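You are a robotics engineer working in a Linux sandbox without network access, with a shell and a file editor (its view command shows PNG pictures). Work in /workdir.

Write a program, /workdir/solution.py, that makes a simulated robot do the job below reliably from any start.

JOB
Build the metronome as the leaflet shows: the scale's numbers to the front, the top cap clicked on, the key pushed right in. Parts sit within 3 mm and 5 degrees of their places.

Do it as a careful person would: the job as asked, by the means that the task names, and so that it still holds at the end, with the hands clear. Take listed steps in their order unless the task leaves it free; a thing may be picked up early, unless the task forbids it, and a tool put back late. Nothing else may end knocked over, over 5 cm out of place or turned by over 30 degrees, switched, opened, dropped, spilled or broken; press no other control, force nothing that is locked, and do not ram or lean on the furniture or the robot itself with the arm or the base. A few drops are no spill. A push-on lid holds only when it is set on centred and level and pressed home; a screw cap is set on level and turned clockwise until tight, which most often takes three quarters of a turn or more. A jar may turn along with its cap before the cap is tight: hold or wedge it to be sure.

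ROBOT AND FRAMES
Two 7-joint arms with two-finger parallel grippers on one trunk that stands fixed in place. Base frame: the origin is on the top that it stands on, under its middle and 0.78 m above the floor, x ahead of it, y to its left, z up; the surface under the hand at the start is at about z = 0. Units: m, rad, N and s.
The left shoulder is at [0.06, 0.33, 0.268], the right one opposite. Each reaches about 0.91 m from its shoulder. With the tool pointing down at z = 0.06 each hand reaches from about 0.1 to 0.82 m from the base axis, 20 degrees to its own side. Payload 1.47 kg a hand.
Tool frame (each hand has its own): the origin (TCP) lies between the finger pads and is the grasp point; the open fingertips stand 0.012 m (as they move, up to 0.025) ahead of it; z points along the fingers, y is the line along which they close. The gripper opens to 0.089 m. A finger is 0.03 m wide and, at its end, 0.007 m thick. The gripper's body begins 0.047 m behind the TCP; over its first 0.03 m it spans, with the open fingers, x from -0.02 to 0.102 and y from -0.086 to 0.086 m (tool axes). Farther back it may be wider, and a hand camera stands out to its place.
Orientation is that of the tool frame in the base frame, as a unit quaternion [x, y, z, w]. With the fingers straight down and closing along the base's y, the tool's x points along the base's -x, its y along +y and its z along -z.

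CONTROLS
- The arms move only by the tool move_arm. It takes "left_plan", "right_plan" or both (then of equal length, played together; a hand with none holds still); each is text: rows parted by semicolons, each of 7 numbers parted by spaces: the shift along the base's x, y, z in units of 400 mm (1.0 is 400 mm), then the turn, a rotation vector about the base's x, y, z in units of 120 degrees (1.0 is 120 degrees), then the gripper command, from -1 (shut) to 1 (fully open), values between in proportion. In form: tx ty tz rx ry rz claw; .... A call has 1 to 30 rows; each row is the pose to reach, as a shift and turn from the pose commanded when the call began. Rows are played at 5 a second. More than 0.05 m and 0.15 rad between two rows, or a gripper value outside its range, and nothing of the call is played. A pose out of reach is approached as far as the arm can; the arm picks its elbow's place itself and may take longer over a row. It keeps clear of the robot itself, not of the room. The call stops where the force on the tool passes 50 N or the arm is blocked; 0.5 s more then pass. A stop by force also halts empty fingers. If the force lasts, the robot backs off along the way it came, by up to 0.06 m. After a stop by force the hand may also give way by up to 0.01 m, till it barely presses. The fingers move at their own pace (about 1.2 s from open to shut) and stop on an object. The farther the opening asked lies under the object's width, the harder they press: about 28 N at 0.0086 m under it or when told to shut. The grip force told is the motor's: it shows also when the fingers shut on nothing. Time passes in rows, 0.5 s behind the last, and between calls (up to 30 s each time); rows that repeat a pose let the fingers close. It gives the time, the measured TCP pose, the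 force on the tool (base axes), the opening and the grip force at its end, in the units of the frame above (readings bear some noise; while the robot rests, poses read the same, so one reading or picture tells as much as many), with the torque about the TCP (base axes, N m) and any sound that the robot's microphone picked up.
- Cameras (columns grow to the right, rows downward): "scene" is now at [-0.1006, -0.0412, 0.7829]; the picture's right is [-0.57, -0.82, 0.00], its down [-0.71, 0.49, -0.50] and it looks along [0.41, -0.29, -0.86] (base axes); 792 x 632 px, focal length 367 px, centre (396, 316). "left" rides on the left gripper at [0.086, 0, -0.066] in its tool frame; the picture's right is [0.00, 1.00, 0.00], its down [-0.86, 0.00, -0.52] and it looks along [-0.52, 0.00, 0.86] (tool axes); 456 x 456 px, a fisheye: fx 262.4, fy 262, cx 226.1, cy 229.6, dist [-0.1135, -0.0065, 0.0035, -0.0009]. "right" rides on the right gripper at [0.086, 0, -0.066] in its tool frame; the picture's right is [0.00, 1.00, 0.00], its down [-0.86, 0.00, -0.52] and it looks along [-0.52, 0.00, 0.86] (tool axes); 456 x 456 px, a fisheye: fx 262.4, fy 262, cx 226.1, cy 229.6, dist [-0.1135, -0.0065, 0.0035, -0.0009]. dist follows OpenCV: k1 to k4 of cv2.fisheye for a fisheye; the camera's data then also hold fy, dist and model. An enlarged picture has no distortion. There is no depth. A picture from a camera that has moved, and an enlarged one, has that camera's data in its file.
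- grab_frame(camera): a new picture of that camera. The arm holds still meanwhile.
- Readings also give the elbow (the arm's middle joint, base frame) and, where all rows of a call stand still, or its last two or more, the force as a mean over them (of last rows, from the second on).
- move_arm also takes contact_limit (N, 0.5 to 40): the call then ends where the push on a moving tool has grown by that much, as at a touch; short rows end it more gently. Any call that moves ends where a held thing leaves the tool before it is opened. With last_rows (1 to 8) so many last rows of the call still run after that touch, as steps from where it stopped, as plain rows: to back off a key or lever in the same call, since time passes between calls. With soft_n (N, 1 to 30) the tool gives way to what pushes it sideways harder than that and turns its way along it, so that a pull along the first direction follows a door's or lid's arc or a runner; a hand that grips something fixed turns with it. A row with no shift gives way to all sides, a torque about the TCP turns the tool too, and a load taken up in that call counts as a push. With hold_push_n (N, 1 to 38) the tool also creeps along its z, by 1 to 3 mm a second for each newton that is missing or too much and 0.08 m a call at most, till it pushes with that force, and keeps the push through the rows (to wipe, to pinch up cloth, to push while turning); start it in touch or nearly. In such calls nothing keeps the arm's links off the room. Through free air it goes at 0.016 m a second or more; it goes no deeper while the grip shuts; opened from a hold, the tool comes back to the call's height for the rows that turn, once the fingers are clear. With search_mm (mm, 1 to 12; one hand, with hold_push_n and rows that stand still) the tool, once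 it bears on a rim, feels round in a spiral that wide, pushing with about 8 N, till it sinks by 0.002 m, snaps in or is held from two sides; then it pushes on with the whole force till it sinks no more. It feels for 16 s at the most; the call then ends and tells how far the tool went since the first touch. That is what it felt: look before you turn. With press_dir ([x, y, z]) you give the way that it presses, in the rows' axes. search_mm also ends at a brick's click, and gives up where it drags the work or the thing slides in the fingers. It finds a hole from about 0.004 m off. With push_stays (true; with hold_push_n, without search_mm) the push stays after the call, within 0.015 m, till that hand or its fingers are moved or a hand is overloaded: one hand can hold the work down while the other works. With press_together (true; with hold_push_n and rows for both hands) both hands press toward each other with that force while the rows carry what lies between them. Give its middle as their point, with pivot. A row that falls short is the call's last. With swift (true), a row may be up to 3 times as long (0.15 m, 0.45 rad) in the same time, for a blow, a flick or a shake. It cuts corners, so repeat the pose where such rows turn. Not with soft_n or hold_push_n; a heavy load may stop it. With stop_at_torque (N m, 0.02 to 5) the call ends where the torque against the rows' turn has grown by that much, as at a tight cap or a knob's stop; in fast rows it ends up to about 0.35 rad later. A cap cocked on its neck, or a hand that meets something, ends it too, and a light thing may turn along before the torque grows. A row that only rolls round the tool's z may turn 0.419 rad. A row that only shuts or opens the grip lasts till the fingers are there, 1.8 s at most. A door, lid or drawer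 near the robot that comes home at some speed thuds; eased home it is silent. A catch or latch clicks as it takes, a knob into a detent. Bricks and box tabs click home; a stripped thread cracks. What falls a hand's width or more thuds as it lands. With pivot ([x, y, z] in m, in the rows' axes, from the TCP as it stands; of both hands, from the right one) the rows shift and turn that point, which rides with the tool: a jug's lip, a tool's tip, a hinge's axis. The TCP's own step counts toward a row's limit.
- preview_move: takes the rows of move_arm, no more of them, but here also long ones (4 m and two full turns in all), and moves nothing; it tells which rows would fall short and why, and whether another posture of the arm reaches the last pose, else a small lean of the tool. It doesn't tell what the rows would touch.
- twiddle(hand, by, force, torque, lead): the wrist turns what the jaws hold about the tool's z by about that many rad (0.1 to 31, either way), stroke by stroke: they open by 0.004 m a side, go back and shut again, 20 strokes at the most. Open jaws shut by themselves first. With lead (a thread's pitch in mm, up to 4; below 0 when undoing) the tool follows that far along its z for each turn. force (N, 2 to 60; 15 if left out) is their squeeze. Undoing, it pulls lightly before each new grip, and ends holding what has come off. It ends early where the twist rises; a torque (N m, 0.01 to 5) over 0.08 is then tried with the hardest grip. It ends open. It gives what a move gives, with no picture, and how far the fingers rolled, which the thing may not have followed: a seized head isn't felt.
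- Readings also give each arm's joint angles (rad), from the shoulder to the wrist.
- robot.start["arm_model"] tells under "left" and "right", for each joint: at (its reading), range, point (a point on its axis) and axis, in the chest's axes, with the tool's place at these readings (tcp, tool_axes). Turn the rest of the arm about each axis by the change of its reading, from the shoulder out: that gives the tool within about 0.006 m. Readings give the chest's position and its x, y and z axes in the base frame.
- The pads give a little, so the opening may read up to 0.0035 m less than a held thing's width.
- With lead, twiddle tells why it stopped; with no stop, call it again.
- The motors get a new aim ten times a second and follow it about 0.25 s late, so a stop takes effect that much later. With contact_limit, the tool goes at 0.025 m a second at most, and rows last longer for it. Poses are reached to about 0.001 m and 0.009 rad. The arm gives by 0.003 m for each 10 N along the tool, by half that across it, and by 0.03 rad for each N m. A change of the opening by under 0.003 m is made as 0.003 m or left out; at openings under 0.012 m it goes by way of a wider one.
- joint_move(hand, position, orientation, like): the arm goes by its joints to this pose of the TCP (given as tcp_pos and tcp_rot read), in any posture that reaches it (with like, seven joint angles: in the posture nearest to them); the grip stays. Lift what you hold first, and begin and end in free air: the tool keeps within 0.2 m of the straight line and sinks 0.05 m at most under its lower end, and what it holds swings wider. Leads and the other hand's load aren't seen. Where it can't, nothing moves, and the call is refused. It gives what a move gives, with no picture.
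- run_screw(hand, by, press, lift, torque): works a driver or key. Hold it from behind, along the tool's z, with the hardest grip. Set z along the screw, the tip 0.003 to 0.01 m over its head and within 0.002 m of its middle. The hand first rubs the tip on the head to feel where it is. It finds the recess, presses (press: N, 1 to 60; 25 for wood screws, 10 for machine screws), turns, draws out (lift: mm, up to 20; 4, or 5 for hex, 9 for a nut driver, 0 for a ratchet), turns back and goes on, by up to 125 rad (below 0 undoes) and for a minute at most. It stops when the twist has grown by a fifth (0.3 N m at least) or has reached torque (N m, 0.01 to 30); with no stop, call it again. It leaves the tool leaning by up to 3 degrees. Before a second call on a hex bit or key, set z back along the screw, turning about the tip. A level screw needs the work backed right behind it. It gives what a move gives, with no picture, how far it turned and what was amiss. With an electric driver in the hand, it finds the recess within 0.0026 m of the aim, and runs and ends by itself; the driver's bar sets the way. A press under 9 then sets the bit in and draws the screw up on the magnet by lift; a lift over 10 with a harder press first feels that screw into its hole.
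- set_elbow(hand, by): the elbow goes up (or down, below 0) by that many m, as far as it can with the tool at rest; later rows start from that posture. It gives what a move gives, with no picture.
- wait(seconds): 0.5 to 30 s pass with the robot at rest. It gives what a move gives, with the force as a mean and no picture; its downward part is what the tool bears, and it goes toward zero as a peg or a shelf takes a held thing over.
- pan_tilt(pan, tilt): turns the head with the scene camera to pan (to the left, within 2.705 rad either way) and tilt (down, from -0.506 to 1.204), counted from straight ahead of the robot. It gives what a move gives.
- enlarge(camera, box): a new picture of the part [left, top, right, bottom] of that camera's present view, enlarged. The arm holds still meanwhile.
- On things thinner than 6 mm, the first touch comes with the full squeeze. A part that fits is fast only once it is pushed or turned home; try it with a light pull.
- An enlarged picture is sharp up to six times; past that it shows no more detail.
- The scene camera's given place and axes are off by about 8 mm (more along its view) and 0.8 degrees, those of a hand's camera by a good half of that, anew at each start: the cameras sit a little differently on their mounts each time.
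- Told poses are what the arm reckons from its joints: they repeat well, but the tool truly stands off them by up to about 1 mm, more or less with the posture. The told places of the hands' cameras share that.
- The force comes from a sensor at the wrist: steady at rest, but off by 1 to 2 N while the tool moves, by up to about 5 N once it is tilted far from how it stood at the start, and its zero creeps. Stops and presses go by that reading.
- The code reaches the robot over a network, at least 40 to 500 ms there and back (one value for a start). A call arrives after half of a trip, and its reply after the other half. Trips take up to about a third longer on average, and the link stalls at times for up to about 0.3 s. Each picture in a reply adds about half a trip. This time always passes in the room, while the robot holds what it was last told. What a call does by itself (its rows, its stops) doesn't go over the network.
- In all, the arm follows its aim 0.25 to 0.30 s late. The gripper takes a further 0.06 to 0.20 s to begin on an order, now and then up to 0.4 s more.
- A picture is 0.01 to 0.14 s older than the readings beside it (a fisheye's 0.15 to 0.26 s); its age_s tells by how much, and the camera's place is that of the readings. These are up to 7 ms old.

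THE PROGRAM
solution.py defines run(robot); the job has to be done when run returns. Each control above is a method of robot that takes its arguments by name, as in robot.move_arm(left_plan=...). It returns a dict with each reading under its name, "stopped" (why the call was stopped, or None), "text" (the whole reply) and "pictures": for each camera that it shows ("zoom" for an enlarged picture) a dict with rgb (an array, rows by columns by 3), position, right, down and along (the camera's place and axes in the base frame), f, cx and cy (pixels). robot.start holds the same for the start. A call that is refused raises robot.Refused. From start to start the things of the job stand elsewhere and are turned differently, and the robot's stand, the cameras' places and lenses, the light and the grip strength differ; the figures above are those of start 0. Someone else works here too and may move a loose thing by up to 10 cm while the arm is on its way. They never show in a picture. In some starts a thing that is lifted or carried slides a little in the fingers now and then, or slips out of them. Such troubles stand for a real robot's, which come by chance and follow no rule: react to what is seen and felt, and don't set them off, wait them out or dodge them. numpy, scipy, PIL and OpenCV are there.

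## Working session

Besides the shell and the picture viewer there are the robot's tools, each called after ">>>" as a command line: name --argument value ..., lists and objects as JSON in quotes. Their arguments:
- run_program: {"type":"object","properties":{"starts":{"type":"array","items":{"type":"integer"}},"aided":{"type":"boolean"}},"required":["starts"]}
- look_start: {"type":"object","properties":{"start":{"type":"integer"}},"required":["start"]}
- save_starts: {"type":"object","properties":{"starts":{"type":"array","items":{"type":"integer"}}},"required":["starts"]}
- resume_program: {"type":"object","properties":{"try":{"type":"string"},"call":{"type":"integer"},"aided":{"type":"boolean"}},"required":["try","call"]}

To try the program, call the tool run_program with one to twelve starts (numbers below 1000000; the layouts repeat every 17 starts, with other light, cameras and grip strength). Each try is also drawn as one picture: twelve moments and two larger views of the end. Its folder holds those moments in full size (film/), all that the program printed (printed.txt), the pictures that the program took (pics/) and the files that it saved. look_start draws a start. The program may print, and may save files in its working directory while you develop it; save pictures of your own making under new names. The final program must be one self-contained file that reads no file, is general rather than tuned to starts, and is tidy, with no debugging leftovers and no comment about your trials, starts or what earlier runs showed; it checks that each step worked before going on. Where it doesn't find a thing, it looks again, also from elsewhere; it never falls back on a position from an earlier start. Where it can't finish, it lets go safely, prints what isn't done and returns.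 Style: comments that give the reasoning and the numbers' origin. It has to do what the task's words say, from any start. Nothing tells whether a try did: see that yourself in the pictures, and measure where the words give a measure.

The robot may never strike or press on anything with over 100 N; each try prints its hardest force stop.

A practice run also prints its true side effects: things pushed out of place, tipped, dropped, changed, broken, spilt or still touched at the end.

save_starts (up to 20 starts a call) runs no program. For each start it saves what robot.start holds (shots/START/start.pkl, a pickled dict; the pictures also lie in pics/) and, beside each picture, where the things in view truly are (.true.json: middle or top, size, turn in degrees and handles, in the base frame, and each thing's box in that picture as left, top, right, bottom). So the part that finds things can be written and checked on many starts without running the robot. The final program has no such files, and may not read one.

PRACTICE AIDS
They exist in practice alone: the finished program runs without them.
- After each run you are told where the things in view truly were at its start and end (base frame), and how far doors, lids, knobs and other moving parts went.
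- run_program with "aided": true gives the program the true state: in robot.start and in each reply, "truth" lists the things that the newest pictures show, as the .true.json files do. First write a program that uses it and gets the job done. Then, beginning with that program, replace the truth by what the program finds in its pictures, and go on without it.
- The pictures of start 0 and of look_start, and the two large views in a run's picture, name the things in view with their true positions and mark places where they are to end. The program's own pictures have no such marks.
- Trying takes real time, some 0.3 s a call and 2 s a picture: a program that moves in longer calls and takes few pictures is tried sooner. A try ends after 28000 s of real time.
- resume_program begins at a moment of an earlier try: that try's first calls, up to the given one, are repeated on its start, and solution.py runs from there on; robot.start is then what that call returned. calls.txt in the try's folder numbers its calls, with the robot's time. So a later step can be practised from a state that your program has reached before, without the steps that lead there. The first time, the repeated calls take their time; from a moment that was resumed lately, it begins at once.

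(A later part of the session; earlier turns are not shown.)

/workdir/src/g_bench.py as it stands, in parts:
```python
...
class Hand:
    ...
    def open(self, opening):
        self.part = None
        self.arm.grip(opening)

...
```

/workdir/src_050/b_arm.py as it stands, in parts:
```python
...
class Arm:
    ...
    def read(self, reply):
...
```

```bash
cd /workdir && ls && grep -n "stick_grips" -A22 src/d_parts.py | head -80 && diff -r src src_050 | head -200
```

```text
dev
pics
runs
shots
solution.py
src
src_016
src_019
src_022
src_023
src_027
src_030
src_036
src_038
src_039
src_049
src_050
start0
166:def stick_grips(width, yaws):
167-    """Side grips on the scale or the rod. The first ones, which lean along it, can stand it up."""
168-    return [grip for z, leans in ((138, (45, 35, 28, 25)), (129, (45, 28)), (120, (45,)), (135, (90,)),
169-                                  (110, (90, 70)), (65, (90, 70, 110)), (35, (90, 110, 135)), (22, (135,)),
170-                                  (12, (90, 110, 135, 152)))
171-            for past, low in ((6, False), (2, True)) for grip in side_grips(z, past, width, yaws, leans, low)]
172-
173-
174-def spins(count):
175-    return headings(np.arange(count) * 360 / count)
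176-
177-
178-def flips(z):
179-    """No turn, and the half turn end over end at height z."""
180-    return [np.eye(4), shift(z=2 * z * MM) @ turn(y=np.pi)]
181-
182-
183-class Part:
184-    """One part of the kit and what is known of where it is. Lengths in mm, angles in degrees.
185-
186-    base: the part that it goes on; seat: its place in that part's frame.
187-    way, depth: the direction in which it goes in, and how far from the mouth.
188-    nose: its point that meets the mouth first.
--
299:        + stick_grips(18, (0, 180)) + stick_grips(4, (-90, 90)))
300-    rod = Part(
301-        "rod", rod_shape(), movement, seat=(-18, 0, 14), depth=26, hover=(0, 22, 10, 0),
302-        play=(0.8, 0.8, 0.3, 2, 2, 0), twins=spins(24), look_alikes=flips(77.5), rests=((0, 90),),
303-        holder=(41.5, 204.6, 0), holder_shape=socket_shape(),
304:        grips=grips_at((0, 0, 114), 4.5, (0,), slides=(-7, -10)) + stick_grips(4.5, (0,)))
305-    weight = Part(
306-        "weight", weight_shape(), rod, seat=(0, 0, 89), depth=66, hover=(0, 0, 25, 0),
307-        twins=[flip @ spin for flip in flips(8) for spin in spins(24)], rests=((0, 0), (0, 90)),
308-        grips=grips_at((0, 0, 8), 21, (0,), (0, 8, 16), (-7,))
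309-        + grips_at((0, 0, 10), 21, (0,), (0, -15, 15, -30, 30), (0, -7, 7))
310-        + grips_at((0, 0, 12.3), 21, (0,), spare=3.5, makeshift=True)
311-        + grips_at((0, 0, 14), 21, (0,), (-45, 45), makeshift=True) + side_grips(12, 3, 21, (0,), (75,)))
312-    case = Part(
313-        "case", case_shape(), plinth, seat=(0, 0, 16), depth=5, hover=(0, 0, 183, 0),
314-        play=(2, 2, 0.3, 0.2, 0.2, 2),
315-        grips=grips_at((-7, 0, 163), 55, (0, 180), (0, -10, 10)))
316-    cap = Part(
317-        "cap", cap_shape(), case, seat=(-13, 0, 181), depth=3, hover=(0, 0, 25, 0),
318-        twins=spins(2), rests=((0, 0), (0, 140), (0, 180)),
319-        grips=grips_at((0, 0, 13), 18, range(-180, 180, 15))
320-        + grips_at((0, 0, 17), 18, range(-180, 180, 15), (-20, 20))
321-        + side_grips(9, 3, 52, (0, 90), (90, 100)) + side_grips(12, 3, 52, (0, 90), (140, 160, 180)))
322-    key = Part(
323-        "key", key_shape(), plinth, seat=(-4.2, -43, 39), depth=16, hover=(0, -40, 0, 0),
324-        way=(0, 1, 0), nose=(0, 36, 0), play=(1.5, 3, 0.5, 1, 5, 2), sides=(-70, -130),
325-        twins=[np.eye(4), turn(y=np.pi)], rests=((0, -90), (-10, 0)), holder=(-48.6, -290.6, 14),
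326-        grips=grips_at((0, -25, 1), 4, (90,), (45, 50))
diff -r src/d_parts.py src_050/d_parts.py
168,170c168,169
<     return [grip for z, leans in ((138, (45, 35, 28, 25)), (129, (45, 28)), (120, (45,)), (135, (90,)),
<                                   (110, (90, 70)), (65, (90, 70, 110)), (35, (90, 110, 135)), (22, (135,)),
<                                   (12, (90, 110, 135, 152)))
---
>     return [grip for z, leans in ((138, (45, 35, 28, 25)), (120, (45,)), (135, (90,)), (110, (90, 70)),
>                                   (65, (90, 70, 110)), (35, (90, 110, 135)), (12, (90, 110, 135, 152)))
188,189c187
<     nose: its point that meets the mouth first.
<     hover: how far off it is lined up, and at what yaw; a stick has room to slide down there.
---
>     nose: its point that meets the mouth first; hover: how far off it is lined up, and at what yaw.
295c293
<         "scale", scale_shape(), movement, seat=(-2, 0, 28), depth=12, hover=(18, 0, 22, -45),
---
>         "scale", scale_shape(), movement, seat=(-2, 0, 28), depth=12, hover=(0, 0, 22, -45),
diff -r src/g_bench.py src_050/g_bench.py
295,296c295
<             # The elbow may drift toward the head's post, 0.28 m to the left, or, quickly from
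<             # right over the shoulder, toward the lamp, ahead and to the left.
---
>             # From right over the shoulder, the elbow may swing on toward the lamp, ahead and to the left.
298c297
<             if left > (0.04 if ahead > 0.04 else 0.21):
---
>             if ahead > 0.04 and left > 0.04:
300c299
<             count = 5 if left > (-0.1 if ahead > -0.03 else 0.12) else 15
---
>             count = 5 if ahead > -0.03 and left > -0.1 else len(rows)
diff -r src/h_eyes.py src_050/h_eyes.py
11,14c11,13
< # that fit must be the better one. The cap rolls on its knob; the key's height shows poorly;
< # the scale's long edges fit at any height, so that only its foot tells.
< SLIDES = {"cap": ([0], (2, 0.7, 3, 8, 8, 4), 0.06), "key": ([8], (1, 1, 6, 0.7, 1.5, 1), 0.1),
<           "scale": ([12, 30], (1, 1, 9, 0.7, 5, 1), 0.01), "any": ([12], (1, 1, 9, 0.7, 5, 1), 0.06)}
---
> # that fit must be the better one. The cap rolls on its knob; the key's height shows poorly.
> SLIDES = {"cap": (0, (2, 0.7, 3, 8, 8, 4), 0.06), "key": (8, (1, 1, 6, 0.7, 1.5, 1), 0.1),
>           "any": (12, (1, 1, 9, 0.7, 5, 1), 0.06)}
303,305c302,304
<         depths, spreads, margin = SLIDES.get(part.name, SLIDES["any"])
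<         slid, slid_share = best(fit_pose(views, part.shape, shift(z=-depth * MM) @ tool @ hand.taken, spreads,
<                                          screens, hand_pose(place_of(pads), yaw_of(tool)), 4) for depth in depths)
---
>         sunk, spreads, margin = SLIDES.get(part.name, SLIDES["any"])
>         slid, slid_share = fit_pose(views, part.shape, shift(z=-sunk * MM) @ tool @ hand.taken, spreads,
>                                     screens, hand_pose(place_of(pads), yaw_of(tool)), 4)
diff -r src/j_job.py src_050/j_job.py
78d77
<         height = part.corners()[:, 2].min()
80,82d78
<         slid = height - part.corners()[:, 2].min()
<         if slid > 5 * MM:
<             hand.slide_by((0, 0, slid), 0.006)
171,172d166
<             if part.left_to_go() < part.depth + 4 * MM:     # it has slid down on the way
<                 continue
```

```bash
cd /workdir && python - <<'E'
p='src/d_parts.py'
s=open(p).read()
a='''    return [grip for z, leans in ((138, (45, 35, 28, 25)), (129, (45, 28)), (120, (45,)), (135, (90,)),
                                  (110, (90, 70)), (65, (90, 70, 110)), (35, (90, 110, 135)), (22, (135,)),
                                  (12, (90, 110, 135, 152)))
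'''
b='''    return [grip for z, leans in ((138, (45, 35, 28, 25)), (120, (45,)), (135, (90,)), (110, (90, 70)),
                                  (65, (90, 70, 110)), (35, (90, 110, 135)), (12, (90, 110, 135, 152)))
'''
assert a in s
open(p,'w').write(s.replace(a,b))
E
cat dev/build.sh; cat dev/final.py; wc -l src/*.py; cat src/j_job.py
```

```text
cd /workdir; cat src/[a-z]_*.py $1 dev/logger.py > solution.py; python -c "import solution"
"""Strips the development notes from src/ and writes the final solution.py."""
import glob, re, ast, builtins
text = "".join(open(p).read() for p in sorted(glob.glob('/workdir/src/[a-z]_*.py')))
lines = [l for l in text.split("\n") if not re.match(r"\s*(note\(|profile\b)", l)]
text = "\n".join(lines)
assert "note(" not in text and "profile" not in text
open('/workdir/solution.py', 'w').write(text)
tree = ast.parse(text)
# unused module names, functions, attributes and locals
names = [n.id for n in ast.walk(tree) if isinstance(n, ast.Name) and isinstance(n.ctx, ast.Load)]
attrs = [n.attr for n in ast.walk(tree) if isinstance(n, ast.Attribute) and isinstance(n.ctx, ast.Load)]
for n in ast.walk(tree):
    if isinstance(n, (ast.FunctionDef, ast.ClassDef)) and n.name not in names + attrs and not n.name.startswith('__') and n.name != 'run':
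        print('unused def', n.name)
    if isinstance(n, ast.Attribute) and isinstance(n.ctx, ast.Store) and n.attr not in attrs:
        print('unused attr', n.attr, n.lineno)
    if isinstance(n, (ast.Import, ast.ImportFrom)):
        for a in n.names:
            if (a.asname or a.name) not in names: print('unused import', a.name)
    if isinstance(n, ast.FunctionDef):
        loads = {m.id for m in ast.walk(n) if isinstance(m, ast.Name) and isinstance(m.ctx, ast.Load)}
        for m in ast.walk(n):
            if isinstance(m, ast.Name) and isinstance(m.ctx, ast.Store) and m.id not in loads and m.id != '_':
                print('unused local', n.name, m.id, m.lineno)
        for a in n.args.args:
            if a.arg not in loads and a.arg != 'self': print('unused arg', n.name, a.arg)
for n in tree.body:
    if isinstance(n, ast.Assign):
        for m in ast.walk(n):
            if isinstance(m, ast.Name) and isinstance(m.ctx, ast.Store) and m.id not in names: print('unused global', m.id)
print(len(lines), 'lines; longest', max(map(len, lines)), '; over 120:', sum(len(l) > 120 for l in lines))
   109 src/a_geom.py
   114 src/b_arm.py
   103 src/c_shape.py
   337 src/d_parts.py
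   259 src/e_vision.py
    54 src/f_camera.py
   393 src/g_bench.py
   364 src/h_eyes.py
   424 src/j_job.py
  2157 total


# ----------------------------------------------------------------------- job

GIVE = 0.4 * MM         # of the arm and the pads together, for each newton of push
PEGS = (14 * MM, 0)     # their middle on the plinth
PEG_PLAY = 2.2 * DEG    # how far the movement can turn on them, either way
ASIDES = np.array([(0, 0), (0, -2), (1.7, 1), (-1.7, 1), (1.7, -1), (-1.7, -1), (0, 2)]) * MM
TRIES = 12              # for each part


class Job:
    def __init__(self, robot):
        self.bench = Bench(robot)
        self.hand = Hand(robot, self.bench)
        self.arm = self.hand.arm
        self.helper = Helper(robot)
        self.eyes = Eyes(robot, self.bench, self.hand, self.helper)
        self.rod_thrown = False

    def over(self, part, tool):
        """The tool's pose, raised till the fingers are clear over the part and what stands by it."""
        if part.name == "key" and abs(tool[2, 1]) > 0.3:    # rolled about its wing, they go back along themselves
            return tool @ shift(z=-0.04)
        top = max(other.corners()[:, 2].max() for other in self.bench.kit
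                  if other is part or other.fitted and part.at_seat())
        return shift(z=max(top + 1.5 * CLEAR - apply(tool, hand_skin(0.018))[:, 2].min(), 0)) @ tool

    def grasp(self, part, grip):
        """Looks at the part from over it and again from around it, and shuts the fingers on it."""
        hand, seated = self.hand, part.at_seat()
        self.arm.set_opening(max(grip.opening, 0.05))
        hand.travel(self.over(part, part.pose @ grip.pose))
        if not (part.astray or seated and (part.slim or part.roll)):
            self.eyes.see(part)
        tool = part.pose @ grip.pose
        self.arm.set_opening(grip.opening)
        hand.slide(self.over(part, tool), rest=2)
        if not grip.low or seated:
            hand.slide(tool, 0.005, rest=1, contact_limit=5)
        elif hand.slide(shift(z=5 * MM) @ tool, 0.005, rest=1, contact_limit=5):
            if not hand.slide(shift(z=-1.5 * MM) @ tool, 0.5 * MM, contact_limit=2):
                hand.slide(at_height(self.arm.aim, self.arm.pose[2, 3] + 0.3 * MM))
        note("down", inv(tool) @ self.arm.pose, self.arm.force) if part.astray else None
        if norm(place_of(tool) - place_of(self.arm.pose)) > 2.5 * MM:
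            raise Trouble("the fingers met something over the %s" % part.name)
        if not (part.astray or seated):
            self.eyes.see(part, part.look_alikes)
        hand.close_on(part, grip)

    def rake(self, part):
        """Pushes a part out of a corner with the shut fingertips."""
        hand, (tool, way) = self.hand, self.bench.plan_rake(part)
        self.arm.set_opening(0)
        hand.travel(self.over(part, tool))
        if not hand.slide(tool, MM, contact_limit=2):
            hand.slide(at_height(self.arm.aim, self.arm.pose[2, 3] + 0.5 * MM))
        note("rake", inv(self.bench.board) @ self.arm.pose, inv(tool) @ self.arm.pose, way / MM, self.arm.force)
        hand.slide_by(way, 0.003, contact_limit=3)
        note("raked", inv(self.bench.board) @ self.arm.pose, self.arm.force)
        hand.slide_by(-4 * MM * unit(way))
        hand.slide(self.over(part, self.arm.aim), 0.006)
        part.pose, part.last_held, part.dead_ends = None, part.pose, []

    def draw_out(self, part):
        """Draws a key that is part way in back, till it is clear of the case."""
        if part.name == "key" and part.misfit(part.nose)[0] < 0.052:
            self.hand.slide_by(part.goal()[:3, 1] * (part.left_to_go() - 0.056), 0.002)

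    def lift(self, part):
        """Lifts the part clear of the mat or its holder, even if it slides on the way."""
        hand = self.hand
        self.draw_out(part)
        if self.bench.in_holder(part, part.pose):
            hand.slide_by(0.055 * part.pose[:3, 2] * np.sign(part.pose[2, 2]), 0.006, rest=2)
        else:
            hand.slide_by((0, 0, 0.03 if part.astray else 0.012), 0.006, rest=2)
        height = part.corners()[:, 2].min()
        self.eyes.see_held(must=not hand.grip.makeshift)
        slid = height - part.corners()[:, 2].min()
        if slid > 5 * MM:
            hand.slide_by((0, 0, slid), 0.006)
        part.astray = False

    def feel_for_hole(self, way, free):
        """Lets the arm's own search find a hole. That moves the aim, which the force then tells."""
        arm, aim = self.arm, self.arm.aim
        self.hand.play([aim] * 3, hold_push_n=5, search_mm=3, press_dir=way.tolist())
        if not arm.reply["stopped"]:
            arm.aim = moved_to(aim, place_of(arm.pose) + GIVE * (free - arm.force))

    def touches(self, part, goal, way, depth):
        """Moves the held part along way toward goal till it touches, and yields the force in free air.

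        Where it stops on the hole's rim, depth short of goal, the scale or the rod
        is slid about. That would drag at what stands by then, so the later parts
        are drawn back instead, and tried 2 mm aside.
        """
        hand, stick = self.hand, part.name in ("scale", "rod")
        slid = stick and not hand.grip.makeshift

        def short():
            return (apply(goal, part.nose) - apply(part.pose, part.nose)) @ way

        start, across = short(), np.array([goal[:3, 0], np.cross(way, goal[:3, 0])])
        for aside in ASIDES[:1 if slid else None] @ across * (0.45 if stick else 1):
            self.arm.trim()
            hand.slide(shift(*aside - short() * way) @ goal @ inv(hand.hold), 0.006, rest=1)
            free = self.arm.force
            # The end of the way is slow: a jolt of 20 mm a second would throw the scale or the rod over.
            if short() < 0.02 or hand.slide_by(way * (short() - 0.019), 0.004, contact_limit=3.5):
                hand.slide_by(way * (short() + 6 * MM), MM, contact_limit=3.5)
            note("left", short() / MM, "force", self.arm.force - free, "at", inv(goal) @ part.pose)
            if slid and abs(short() - depth) < 2.5 * MM:
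                self.feel_for_hole(way, free)
                note("search", "at", inv(goal) @ part.pose)
            yield free
            if abs(short() - depth) > 2.5 * MM:
                break
            hand.slide_by(-4 * MM * way, 0.002)
        hand.slide_by(way * (short() - start), 0.004)

    def level_key(self, key):
        """Lays the key's nose on the floor of the case's slot, to learn its height.

        The camera looks down on the key, and can't tell whether it has sagged.
        """
        hand, sill = self.hand, (0, 28 * MM, 0)
        for rise in np.array((0, 4, -4, 8, -8, 12)) * MM:
            outside, inside = (shift(z=rise) @ key.goal(short) @ inv(hand.hold) for short in (0.054, 0.035))
            hand.slide(outside, 0.006, rest=1)
            if hand.slide(inside, 0.002, rest=1, contact_limit=2.5):
                # The slot is 9 mm higher than the key is thick, and has the hole behind its middle.
                hand.slide_by((0, 0, -9 * MM), 0.6 * MM, contact_limit=2)
                sag = apply(key.pose - key.goal(), sill)[2] + 4.5 * MM
                note("sag", sag / MM, rise / MM, bool(self.arm.reply["stopped"]))
                # It swings about the pads, which are as far behind its middle as the sill is ahead.
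                swing = turn(*key.pose[0, :3] * -sag / (2 * sill[1]))
                hand.hold = hand.hold @ shift(y=-sill[1]) @ swing @ shift(*sill)
                hand.taken, key.pose = hand.hold, self.arm.pose @ hand.hold
                return
            hand.slide(outside, 0.006)
        raise Trouble("the key does not find the slot in the case")

    def set_down(self, part, place):
        """Lowers the held part onto the mat or into its holder."""
        into_holder = part.holder_shape and self.bench.in_holder(part, place)
        depth = part.holder_shape.corners[:, 2].max() if into_holder else 0
        for _ in range(4):
            self.hand.travel(shift(z=depth + 0.015) @ place @ inv(self.hand.hold))
            if into_holder:
                holder = Part("holder", part.holder_shape)
                holder.pose = shift(*place_of(place)) @ turn(z=yaw_of(place))
                self.eyes.line_up(part, shift(z=depth) @ place, holder)
                place = holder.pose
            else:
                self.eyes.see_held(must=False)
            for _ in self.touches(part, place, np.array([0, 0, -1.0]), depth):
                if not depth and not self.arm.reply["stopped"]:     # it is higher in the fingers than it seemed
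                    self.hand.slide_by((0, 0, -0.03), MM, contact_limit=3.5)
                if not depth or part.pose[2, 3] - place[2, 3] < depth - 8 * MM:
                    return
        raise Trouble("the %s does not go into its holder" % part.name)

    def insert(self, part):
        """Leads the held part into its seat and presses it. Returns whether it felt home."""
        for attempt in range(4 if part.slim else 3):
            mouth = part.goal(part.depth)
            self.hand.travel(mouth @ part.hover @ inv(self.hand.hold))
            self.eyes.line_up(part, mouth, part.base)
            if part.left_to_go() < part.depth + 4 * MM:     # it has slid down on the way
                continue
            goal = part.goal()
            if part.name == "key":
                self.level_key(part)
            if part.name == "weight":
                # It passes the scale's top 3.6 mm off; the rod's tip finds its hole from 2 mm.
                back = apply(inv(part.base.goal()) @ part.goal(part.depth), part.nose)[0] - 2.2 * MM
                goal = goal @ shift(-max(back, 0))
            for free in self.touches(part, goal, goal[:3, :3] @ part.way, part.depth):
                # A push fit bears on its rim even when it is rightly placed.
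                if part.left_to_go() < part.depth + {"cap": 1, "key": attempt}.get(part.name, -1.5) * MM:
                    home = self.press(part, free)
                    # Far past its seat, it has gone down beside the hole. The key may have slid in the fingers.
                    if ((home or part.left_to_go() < min(3 * MM, part.depth - MM))
                            and (part.left_to_go() > -5 * MM or part.name == "key")):
                        return home
            self.draw_out(part)
        raise Trouble("the %s does not go in" % part.name)

    def press(self, part, free):
        """Pushes the held part on in small steps. Returns whether it felt home.

        free is the force that was read in free air.
        """
        way = part.goal()[:3, :3] @ part.way

        def push_on(by):
            load = self.arm.force - free
            aside = load - way * (load @ way)
            if part.name == "key" and part.left_to_go() < part.depth - 3 * MM:
                # A quarter of the push, downward, keeps the movement from tipping on its pegs.
                # Past 2 mm of that, it would be the key that gives way in the fingers.
                sunk = apply(part.goal() - part.pose, part.nose)[2]
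                aside[2] = np.clip(aside[2] + 0.25 * load @ way, -3 * (sunk < 2 * MM), 0.5)
            self.hand.slide_by(way * by + 0.4 * GIVE * aside, 0.8 * MM)
            push = (free - self.arm.force) @ way
            self.helper.push_back(push, self.arm.reply)
            profile.append("%.1f:%.0f%s" % (part.left_to_go() / MM, push, self.arm.reply.get("heard", "")))
            return push

        profile = []
        self.arm.heard, felt, push, stalls, home = "", [], 0, 0, False
        part.presses += 1
        sliding = min(1 + 5 * part.presses, 30)
        for _ in range(30):
            left = part.left_to_go()
            felt.append((left, push))
            # At a stop, 4.5 N more move the hand by under a mm.
            firm = any(push - before > 4.5 and there - left < MM for there, before in felt)
            if part.name == "cap":
                most, home = min(10 + 9 * part.presses, 37), "snap" in self.arm.heard and push > 14
            elif part.name == "key":
                sliding = max(sliding, push) if left > 2.5 * MM else sliding
                most = min(sliding + 11 if left < part.depth - 4 * MM else 11 + 5 * part.presses, 37)
                home = left < 2.5 * MM and firm and push > sliding + 6
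            else:
                most, home = 6, left < 2.5 * MM and push > 5
            stalls += push > most
            if home or stalls > 3 or left < -9 * MM:
                break
            push = push_on(min(1.5 * MM, GIVE * (most + 3 - push)))
        for _ in range(12):
            if push < 2.5:
                break
            push = push_on(-GIVE * min(push - 1, 6))
        note("press", *profile, "force", self.arm.force - free, home, inv(part.goal()) @ part.pose)
        return home or "snap" in self.arm.heard

    def stance(self, part):
        """The pose in which a part with play in its seat is let go.

        The rod can't stand on its round foot: it leans by 1.9 degrees in its bush,
        which takes the weight 3.3 mm aside. The key's push will turn the movement
        on its pegs, and so take the bush 2 mm to the left. So the rod's foot is
        pushed there at once, and the rod is leaned to the right against that, at
        first also a little to the front, so that the weight passes the scale.
        """
        if part.name == "rod":
            turned = turn_about(apply(self.bench["plinth"].pose, (*PEGS, 0)), -PEG_PLAY)
            left = apply(inv(part.goal()), place_of(turned @ part.ideal()))[1] + MM
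            return part.goal() @ shift(y=np.clip(left, MM, 3.5 * MM)) @ turn(1.4 * DEG, -0.35 * DEG)
        if part.name == "weight":
            return part.base.goal() @ turn(1.6 * DEG) @ part.seat
        return part.goal()

    def settle(self, part):
        """Brings the held part into its stance and loosens the fingers, so that it comes to rest between them."""
        hand = self.hand
        if part.name in ("weight", "case"):
            hand.slide(at_height(self.arm.aim, self.arm.pose[2, 3] + MM))
        if part.name in ("rod", "weight"):
            self.eyes.see_held(must=False)
            if not part.at_seat():
                raise Trouble("the %s is beside its seat" % part.name)
        stance = self.stance(part)
        tool = at_height(stance @ inv(hand.hold), self.arm.pose[2, 3])
        hand.slide(tool, 0.6 * MM, rest=1)
        hand.slide_by(0.7 * (place_of(tool) - place_of(self.arm.pose)), rest=1)
        if part.name in ("weight", "case"):
            hand.slide_by((0, 0, -3 * MM), 0.4 * MM, contact_limit=2)
        note("settle", inv(stance) @ part.pose, self.arm.force)
        hand.open(hand.width + 3.5 * MM)
        hand.slide(self.arm.aim, rest=5)
        part.pose = stance
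        if part.name == "weight":
            part.base.pose = stance @ inv(part.seat)

    def roll_key(self, key):
        """Turns the seated key toward the upright wing that the leaflet shows."""
        angles, key.roll = np.linspace(0, key.next_roll() - key.roll, 16), key.next_roll()
        self.hand.play([key.pose @ turn(y=angle) @ inv(key.pose) @ self.arm.aim for angle in angles])
        note("rolled", key.roll / DEG, self.arm.force)

    def turn_movement(self):
        """Draws the movement round to its other stop by the held key, for a rod that leans to the left."""
        # The key first takes up 2 degrees of play in its hole, and is then set straight in that.
        for pivot, by in ((PEGS, 2 * PEG_PLAY + 2.5 * DEG), ((-4 * MM, -12 * MM), -2.5 * DEG)):
            pivot = apply(self.bench["plinth"].pose, (*pivot, 0))
            self.hand.play([turn_about(pivot, angle) @ self.arm.aim for angle in np.linspace(0, by, 16)])
            note("steer", by / DEG, self.arm.force)

    def let_go(self, part):
        self.hand.open(self.hand.grip.opening)
        self.hand.slide(self.over(part, self.arm.aim), rest=1)
        self.helper.withdraw()

    def fit_part(self, part):
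        """Moves the part one step on: to a better place for taking it, into its seat, or home in it."""
        seated = part.at_seat()
        if part.name == "scale" and part.tumbled and not seated:
            self.eyes.read_scale(part)
        if part.name == "cap" and tilt_of(part.pose) < 10 * DEG and not seated:
            self.eyes.read_cap(part)
        if seated and -60 * DEG < part.roll < 0:
            # Two strokes turn a flat key by 70 degrees. The fingers do the rest as they shut on its wing.
            part.roll = -MOST_ROLL
            part.pose = moved_to(part.goal(), place_of(part.pose))
        move = self.bench.plan(part)
        if not move:
            self.rake(part)
            return
        grip, part.pose, place = move
        if not seated:
            part.roll = -grip.roll
        grip.rank += part.astray        # should it fail, another one is tried next
        note("==", part.name, part.grips.index(grip), seated, place is not None and inv(self.bench.board) @ place)
        self.grasp(part, grip)
        if not seated:
            self.lift(part)
        if place is not None:
            self.set_down(part, place)
            self.let_go(part)
            if self.bench.in_holder(part, place):
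                part.pose, part.last_held = place, None
            elif tilt_of(place) > DEG:
                part.pose, part.last_held = None, place
            return
        if part.name == "key":
            self.helper.set_against(self.bench["plinth"].pose)
        home = self.press(part, self.arm.force) if seated else self.insert(part)
        if part.name in ("scale", "rod", "weight", "case"):
            self.settle(part)
        else:
            if part.roll and home:
                self.roll_key(part)
            elif part.name == "key" and self.rod_thrown:
                self.helper.withdraw()
                self.turn_movement()
            part.pose = part.goal()
        self.let_go(part)
        for thing in self.eyes.inspect(part):
            if thing is part or thing.name in ("scale", "rod"):
                thing.fitted = thing.in_place()
        note("off", part.name, part.off_centre() / MM)
        # A stop that was not felt clearly is felt for once more; the cap must be heard.
        if not home and (part.presses < 2 or part.name == "cap"):
            part.fitted = False
        if part.name == "rod" and part.presses < 3 and norm((part.pose - self.stance(part))[:3, 2]) > 1.5 * DEG:
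            part.fitted = False
        if part.name == "weight" and part.presses < 4 and norm(part.off_centre()) > 2.3 * MM:
            part.fitted = False

    def free_hands(self):
        """Leaves what is held in its seat or where it was taken, and draws both hands off."""
        hand, part = self.hand, self.hand.part
        if part and not part.at_seat():
            self.set_down(part, hand.source)
        if part:
            self.let_go(part)
        elif self.bench.board is not None:
            hand.draw_off()
        self.helper.withdraw()

    def fit_all(self):
        """Fits the loose parts in their order. After any trouble, it looks at everything anew."""
        bench, trouble = self.bench, None
        while bench.loose():
            part = bench.loose()[0]
            part.tries += 1
            if part.tries > TRIES:
                raise trouble or Trouble("the %s does not stay in its place" % part.name)
            try:
                if trouble:
                    self.free_hands()
                    self.eyes.survey([bench["plinth"], *bench.loose()])
                elif part.pose is None:
                    self.eyes.survey(bench.loose())
                if part.pose is None:
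                    part.tries += 3
                    raise Trouble("the %s is not to be seen" % part.name)
                self.fit_part(part)
                trouble = None
            except Trouble as reason:
                note("TROUBLE", reason)
                print("Trying again: %s." % reason)
                trouble = reason

    def build(self):
        bench = self.bench
        self.helper.park()
        self.eyes.calibrate()
        self.helper.watch(bench.board)
        self.eyes.calibrate_side()
        self.fit_all()
        # A jolt may have thrown the rod over inside the case.
        for _ in range(2):
            off = bench["weight"].off_centre() if self.eyes.see_weight() else np.zeros(2)
            if norm(off) < 2.7 * MM or (abs(off[1]) if self.rod_thrown else off[1]) < 1.8 * MM:
                break
            self.rod_thrown, bench["key"].fitted = off[1] > 0, False
            self.fit_all()
        self.hand.travel(hand_pose(apply(bench.board, (-0.02, -0.25, 0.28)), -60 * DEG))

    def give_up(self, reason):
        try:
            self.free_hands()
        except Trouble:
            # The part can't be taken back, so it is lowered on the spot.
            self.arm.move(shift(z=-0.3) @ self.arm.aim, 0.004, contact_limit=3)
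            self.hand.open(self.arm.opening + 0.01)
            self.arm.move(shift(z=0.08) @ self.arm.aim, 0.005, contact_limit=8)
            self.helper.withdraw()
        print("Stopped: %s. Not fitted: %s." % (
            reason, ", ".join(part.name for part in self.bench.loose()) or "nothing"))


def run(robot):
    job = Job(robot)
    try:
        job.build()
        print("The metronome is built.")
    except Trouble as reason:
        job.give_up(reason)
```

```bash
cd /workdir && rm -rf src_062 && cp -r src src_062 && python dev/final.py && cp solution.py dev/final_c.py && python -c "import solution"
```

```text
2123 lines; longest 119 ; over 120: 0
```

>>> run_program --starts '[3000,3001,3002,3003,3004,3005,3006,3007,3008,3009,3010,3011]'

```text
start 3000: the program ran to its end; ended at 744 s after 396 calls; force stops 0; side effects: none; picture: runs/063_start3000/film.png
truly, at the start (base frame, m): clockwork movement middle [0.21, -0.2, 0.028], turned 169.0 degrees; tempo scale middle [0.309, -0.175, 0.083], turned -90.0 degrees; pendulum rod middle [0.302, -0.103, 0.086], turned -90.0 degrees; sliding weight middle [0.217, -0.03, 0.016], turned -82.0 degrees; pyramid case middle [0.228, -0.455, 0.1], turned -114.0 degrees; winding key middle [0.211, -0.601, 0.022], turned -90.0 degrees; top cap middle [0.28, -0.606, 0.022], turned -49.0 degrees; mug middle [0.588, -0.119, 0.588], turned -95.0 degrees; desk calculator middle [0.594, -0.278, 0.549], turned 6.0 degrees; bench lamp middle [0.501, 0.01, 0.228], turned -90.0 degrees; silver bangle middle [0.28, -0.82, 0.006], turned 0.0 degrees
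truly, at the end (base frame, m): clockwork movement middle [0.258, -0.309, 0.044], turned -92.0 degrees; tempo scale middle [0.256, -0.308, 0.127], turned -92.0 degrees; pendulum rod middle [0.24, -0.311, 0.115], turned -106.0 degrees; sliding weight middle [0.24, -0.312, 0.135], turned -126.0 degrees; pyramid case middle [0.26, -0.31, 0.116], turned -89.0 degrees; winding key middle [0.254, -0.353, 0.047], turned -92.0 degrees; top cap middle [0.247, -0.311, 0.219], turned 91.0 degrees; ultrasonic cleaner lid middle [0.497, -0.66, 0.124], turned to -0.0 degrees (shut 0.0, open 100.0); ultrasonic cleaner start button middle [0.407, -0.72, 0.048], slid to -0.0 (shut 0.0, open 0.003); ultrasonic cleaner middle [0.478, -0.66, 0.06], turned -90.0 degrees; leaflet middle [0.45, -0.31, 0.154], turned -90.0 degrees; metronome plinth middle [0.26, -0.31, 0.023], turned -90.0 degrees; project board middle [0.259, -0.31, 0.019], turned -90.0 degrees; silver bangle middle [0.28, -0.82, 0.006], turned 0.0 degrees; battery tester middle [0.595, 0.034, 0.563], turned 2.0 degrees; battery tester contact spring middle [0.575, 0.005, 0.574], slid to -0.0 (shut 0.0, open 0.002)
truly, parts that move: ultrasonic cleaner start button slides from 0 (shut) to 3 (open) mm: -0 at the start, -0 to -0 on the way, -0 at the end; ultrasonic cleaner lid turns from 0 (shut) to 100 (open) degrees: -0 at the start, -0 to -0 on the way, -0 at the end; bench lamp switch slides from 0 (shut) to 2 (open) mm: -0 at the start, -0 to -0 on the way, -0 at the end; battery tester contact spring slides from 0 (shut) to 2 (open) mm: -0 at the start, -0 to -0 on the way, -0 at the end
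The metronome is built.

start 3001: the program ran to its end; ended at 665 s after 357 calls; force stops 0; side effects: none; picture: runs/063_start3001/film.png
truly, at the start (base frame, m): clockwork movement middle [0.256, -0.204, 0.028], turned -174.0 degrees; tempo scale middle [0.309, -0.175, 0.083], turned -90.0 degrees; pendulum rod middle [0.302, -0.103, 0.086], turned -90.0 degrees; sliding weight middle [0.197, -0.015, 0.016], turned 99.0 degrees; pyramid case middle [0.272, -0.485, 0.1], turned -96.0 degrees; winding key middle [0.212, -0.601, 0.022], turned -90.0 degrees; top cap middle [0.297, -0.595, 0.022], turned -90.0 degrees; mug middle [0.588, -0.119, 0.588], turned -95.0 degrees; silver bangle middle [0.28, -0.82, 0.006], turned 0.0 degrees; desk calculator middle [0.6, -0.282, 0.549], turned 5.0 degrees; bench lamp middle [0.501, 0.01, 0.228], turned -90.0 degrees; ultrasonic cleaner start button middle [0.407, -0.72, 0.048], slid to -0.0 (shut 0.0, open 0.003); running medal middle [0.36, -0.83, 0.003], turned 0.0 degrees; leaflet middle [0.45, -0.31, 0.154], turned -90.0 degrees; denim patch middle [0.263, -0.996, 0.001], its own corners [[0.198, -1.065, 0.001], [0.326, -1.058, 0.005], [0.325, -0.931, 0.001], [0.197, -0.937, 0.001]], 100% lying open
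truly, at the end (base frame, m): clockwork movement middle [0.258, -0.309, 0.044], turned -92.0 degrees; tempo scale middle [0.256, -0.309, 0.127], turned -92.0 degrees; pendulum rod middle [0.24, -0.311, 0.115], turned -106.0 degrees; sliding weight middle [0.239, -0.311, 0.135], turned 36.0 degrees; pyramid case middle [0.259, -0.311, 0.116], turned -90.0 degrees; winding key middle [0.255, -0.353, 0.047], turned -90.0 degrees; top cap middle [0.247, -0.311, 0.219], turned -90.0 degrees; ultrasonic cleaner lid middle [0.497, -0.66, 0.124], turned to -0.0 degrees (shut 0.0, open 100.0); ultrasonic cleaner start button middle [0.407, -0.72, 0.048], slid to -0.0 (shut 0.0, open 0.003); ultrasonic cleaner middle [0.478, -0.66, 0.06], turned -90.0 degrees; leaflet middle [0.45, -0.31, 0.154], turned -90.0 degrees; metronome plinth middle [0.26, -0.31, 0.023], turned -90.0 degrees; project board middle [0.259, -0.31, 0.019], turned -90.0 degrees; cell phone middle [0.589, 0.045, 0.545], turned -71.0 degrees; silver bangle middle [0.28, -0.82, 0.006], turned 0.0 degrees; running medal middle [0.36, -0.83, 0.003], turned 0.0 degrees
truly, parts that move: ultrasonic cleaner start button slides from 0 (shut) to 3 (open) mm: -0 at the start, -0 to -0 on the way, -0 at the end; ultrasonic cleaner lid turns from 0 (shut) to 100 (open) degrees: -0 at the start, -0 to -0 on the way, -0 at the end; bench lamp switch slides from 0 (shut) to 2 (open) mm: -0 at the start, -0 to -0 on the way, -0 at the end
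The metronome is built.

start 3002: the program ran to its end; ended at 21 s after 11 calls; force stops 0; side effects: none; picture: runs/063_start3002/film.png
truly, at the start (base frame, m): clockwork movement middle [0.22, -0.185, 0.028], turned -82.0 degrees; tempo scale middle [0.309, -0.175, 0.083], turned -90.0 degrees; pendulum rod middle [0.302, -0.103, 0.086], turned -90.0 degrees; sliding weight middle [0.197, -0.021, 0.016], turned -98.0 degrees; pyramid case middle [0.27, -0.439, 0.1], turned 91.0 degrees; winding key middle [0.211, -0.601, 0.022], turned -90.0 degrees; top cap middle [0.278, -0.591, 0.022], turned 126.0 degrees; mug middle [0.588, -0.119, 0.588], turned -95.0 degrees; silver bangle middle [0.28, -0.82, 0.006], turned 0.0 degrees; desk calculator middle [0.588, -0.272, 0.549], turned 1.0 degrees; bench lamp middle [0.501, 0.01, 0.228], turned -90.0 degrees; ultrasonic cleaner start button middle [0.407, -0.72, 0.048], slid to -0.0 (shut 0.0, open 0.003); running medal middle [0.36, -0.83, 0.003], turned 0.0 degrees; denim patch middle [0.263, -0.996, 0.001], its own corners [[0.198, -1.065, 0.001], [0.326, -1.058, 0.005], [0.325, -0.931, 0.001], [0.197, -0.937, 0.001]], 100% lying open; leaflet middle [0.45, -0.31, 0.154], turned -90.0 degrees
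truly, at the end (base frame, m): clockwork movement middle [0.22, -0.185, 0.028], turned -82.0 degrees; tempo scale middle [0.309, -0.175, 0.083], turned -90.0 degrees; pendulum rod middle [0.302, -0.103, 0.086], turned -90.0 degrees; sliding weight middle [0.197, -0.021, 0.016], turned -98.0 degrees; pyramid case middle [0.27, -0.439, 0.1], turned 91.0 degrees; winding key middle [0.211, -0.601, 0.022], turned -90.0 degrees; top cap middle [0.278, -0.591, 0.022], turned 126.0 degrees; leaflet middle [0.45, -0.31, 0.154], turned -90.0 degrees; metronome plinth middle [0.259, -0.31, 0.023], turned -90.0 degrees; project board middle [0.259, -0.31, 0.019], turned -90.0 degrees; battery tester middle [0.587, 0.052, 0.563], turned 5.0 degrees; battery tester contact spring middle [0.568, 0.022, 0.574], slid to -0.0 (shut 0.0, open 0.002); cell phone middle [0.589, 0.029, 0.545], turned -78.0 degrees; desk calculator middle [0.588, -0.272, 0.549], turned 1.0 degrees; battery tester test button middle [0.609, 0.034, 0.576], slid to -0.0 (shut 0.0, open 0.003)
truly, parts that move: ultrasonic cleaner start button slides from 0 (shut) to 3 (open) mm: -0 at the start, -0 to -0 on the way, -0 at the end; ultrasonic cleaner lid turns from 0 (shut) to 100 (open) degrees: -0 at the start, -0 to -0 on the way, -0 at the end; battery tester contact spring slides from 0 (shut) to 2 (open) mm: -0 at the start, -0 to -0 on the way, -0 at the end; battery tester test button slides from 0 (shut) to 3 (open) mm: -0 at the start, -0 to -0 on the way, -0 at the end
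Stopped: the plinth is not to be seen. Not fitted: movement, scale, rod, weight, case, cap, key.

start 3003: the program ran to its end; ended at 900 s after 438 calls; force stops 0; side effects: none; picture: runs/063_start3003/film.png
truly, at the start (base frame, m): clockwork movement middle [0.22, -0.135, 0.028], turned -82.0 degrees; tempo scale middle [0.309, -0.125, 0.083], turned -90.0 degrees; pendulum rod middle [0.302, -0.053, 0.086], turned -90.0 degrees; sliding weight middle [0.231, -0.041, 0.016], turned 40.0 degrees; pyramid case middle [0.264, -0.396, 0.1], turned -177.0 degrees; winding key middle [0.211, -0.551, 0.022], turned -90.0 degrees; top cap middle [0.31, -0.546, 0.022], turned 47.0 degrees; mug middle [0.588, -0.069, 0.588], turned -95.0 degrees; desk calculator seven button middle [0.557, -0.214, 0.561], slid to -0.0 (shut 0.0, open 0.003); desk calculator eight button middle [0.582, -0.211, 0.561], slid to -0.0 (shut 0.0, open 0.003); desk calculator four button middle [0.56, -0.24, 0.561], slid to -0.0 (shut 0.0, open 0.003); desk calculator middle [0.598, -0.227, 0.549], turned 7.0 degrees; desk calculator five button middle [0.586, -0.237, 0.561], slid to -0.0 (shut 0.0, open 0.003); desk calculator nine button middle [0.608, -0.208, 0.561], slid to -0.0 (shut 0.0, open 0.003); desk calculator one button middle [0.563, -0.266, 0.561], slid to -0.0 (shut 0.0, open 0.003); silver bangle middle [0.28, -0.77, 0.006], turned 0.0 degrees
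truly, at the end (base frame, m): clockwork movement middle [0.258, -0.259, 0.044], turned -92.0 degrees; tempo scale middle [0.256, -0.259, 0.127], turned -92.0 degrees; pendulum rod middle [0.239, -0.26, 0.115], turned -102.0 degrees; sliding weight middle [0.24, -0.261, 0.135], turned -8.0 degrees; pyramid case middle [0.26, -0.261, 0.116], turned -90.0 degrees; winding key middle [0.255, -0.302, 0.047], turned -91.0 degrees; top cap middle [0.248, -0.261, 0.219], turned 90.0 degrees; ultrasonic cleaner lid middle [0.497, -0.61, 0.124], turned to -0.0 degrees (shut 0.0, open 100.0); ultrasonic cleaner start button middle [0.407, -0.67, 0.048], slid to -0.0 (shut 0.0, open 0.003); ultrasonic cleaner middle [0.478, -0.61, 0.06], turned -90.0 degrees; leaflet middle [0.45, -0.26, 0.154], turned -90.0 degrees; metronome plinth middle [0.26, -0.26, 0.023], turned -90.0 degrees; battery tester contact spring middle [0.569, 0.08, 0.574], slid to -0.0 (shut 0.0, open 0.002); project board middle [0.259, -0.26, 0.019], turned -90.0 degrees; battery tester middle [0.591, 0.108, 0.563], turned -1.0 degrees; silver bangle middle [0.28, -0.77, 0.006], turned 0.0 degrees
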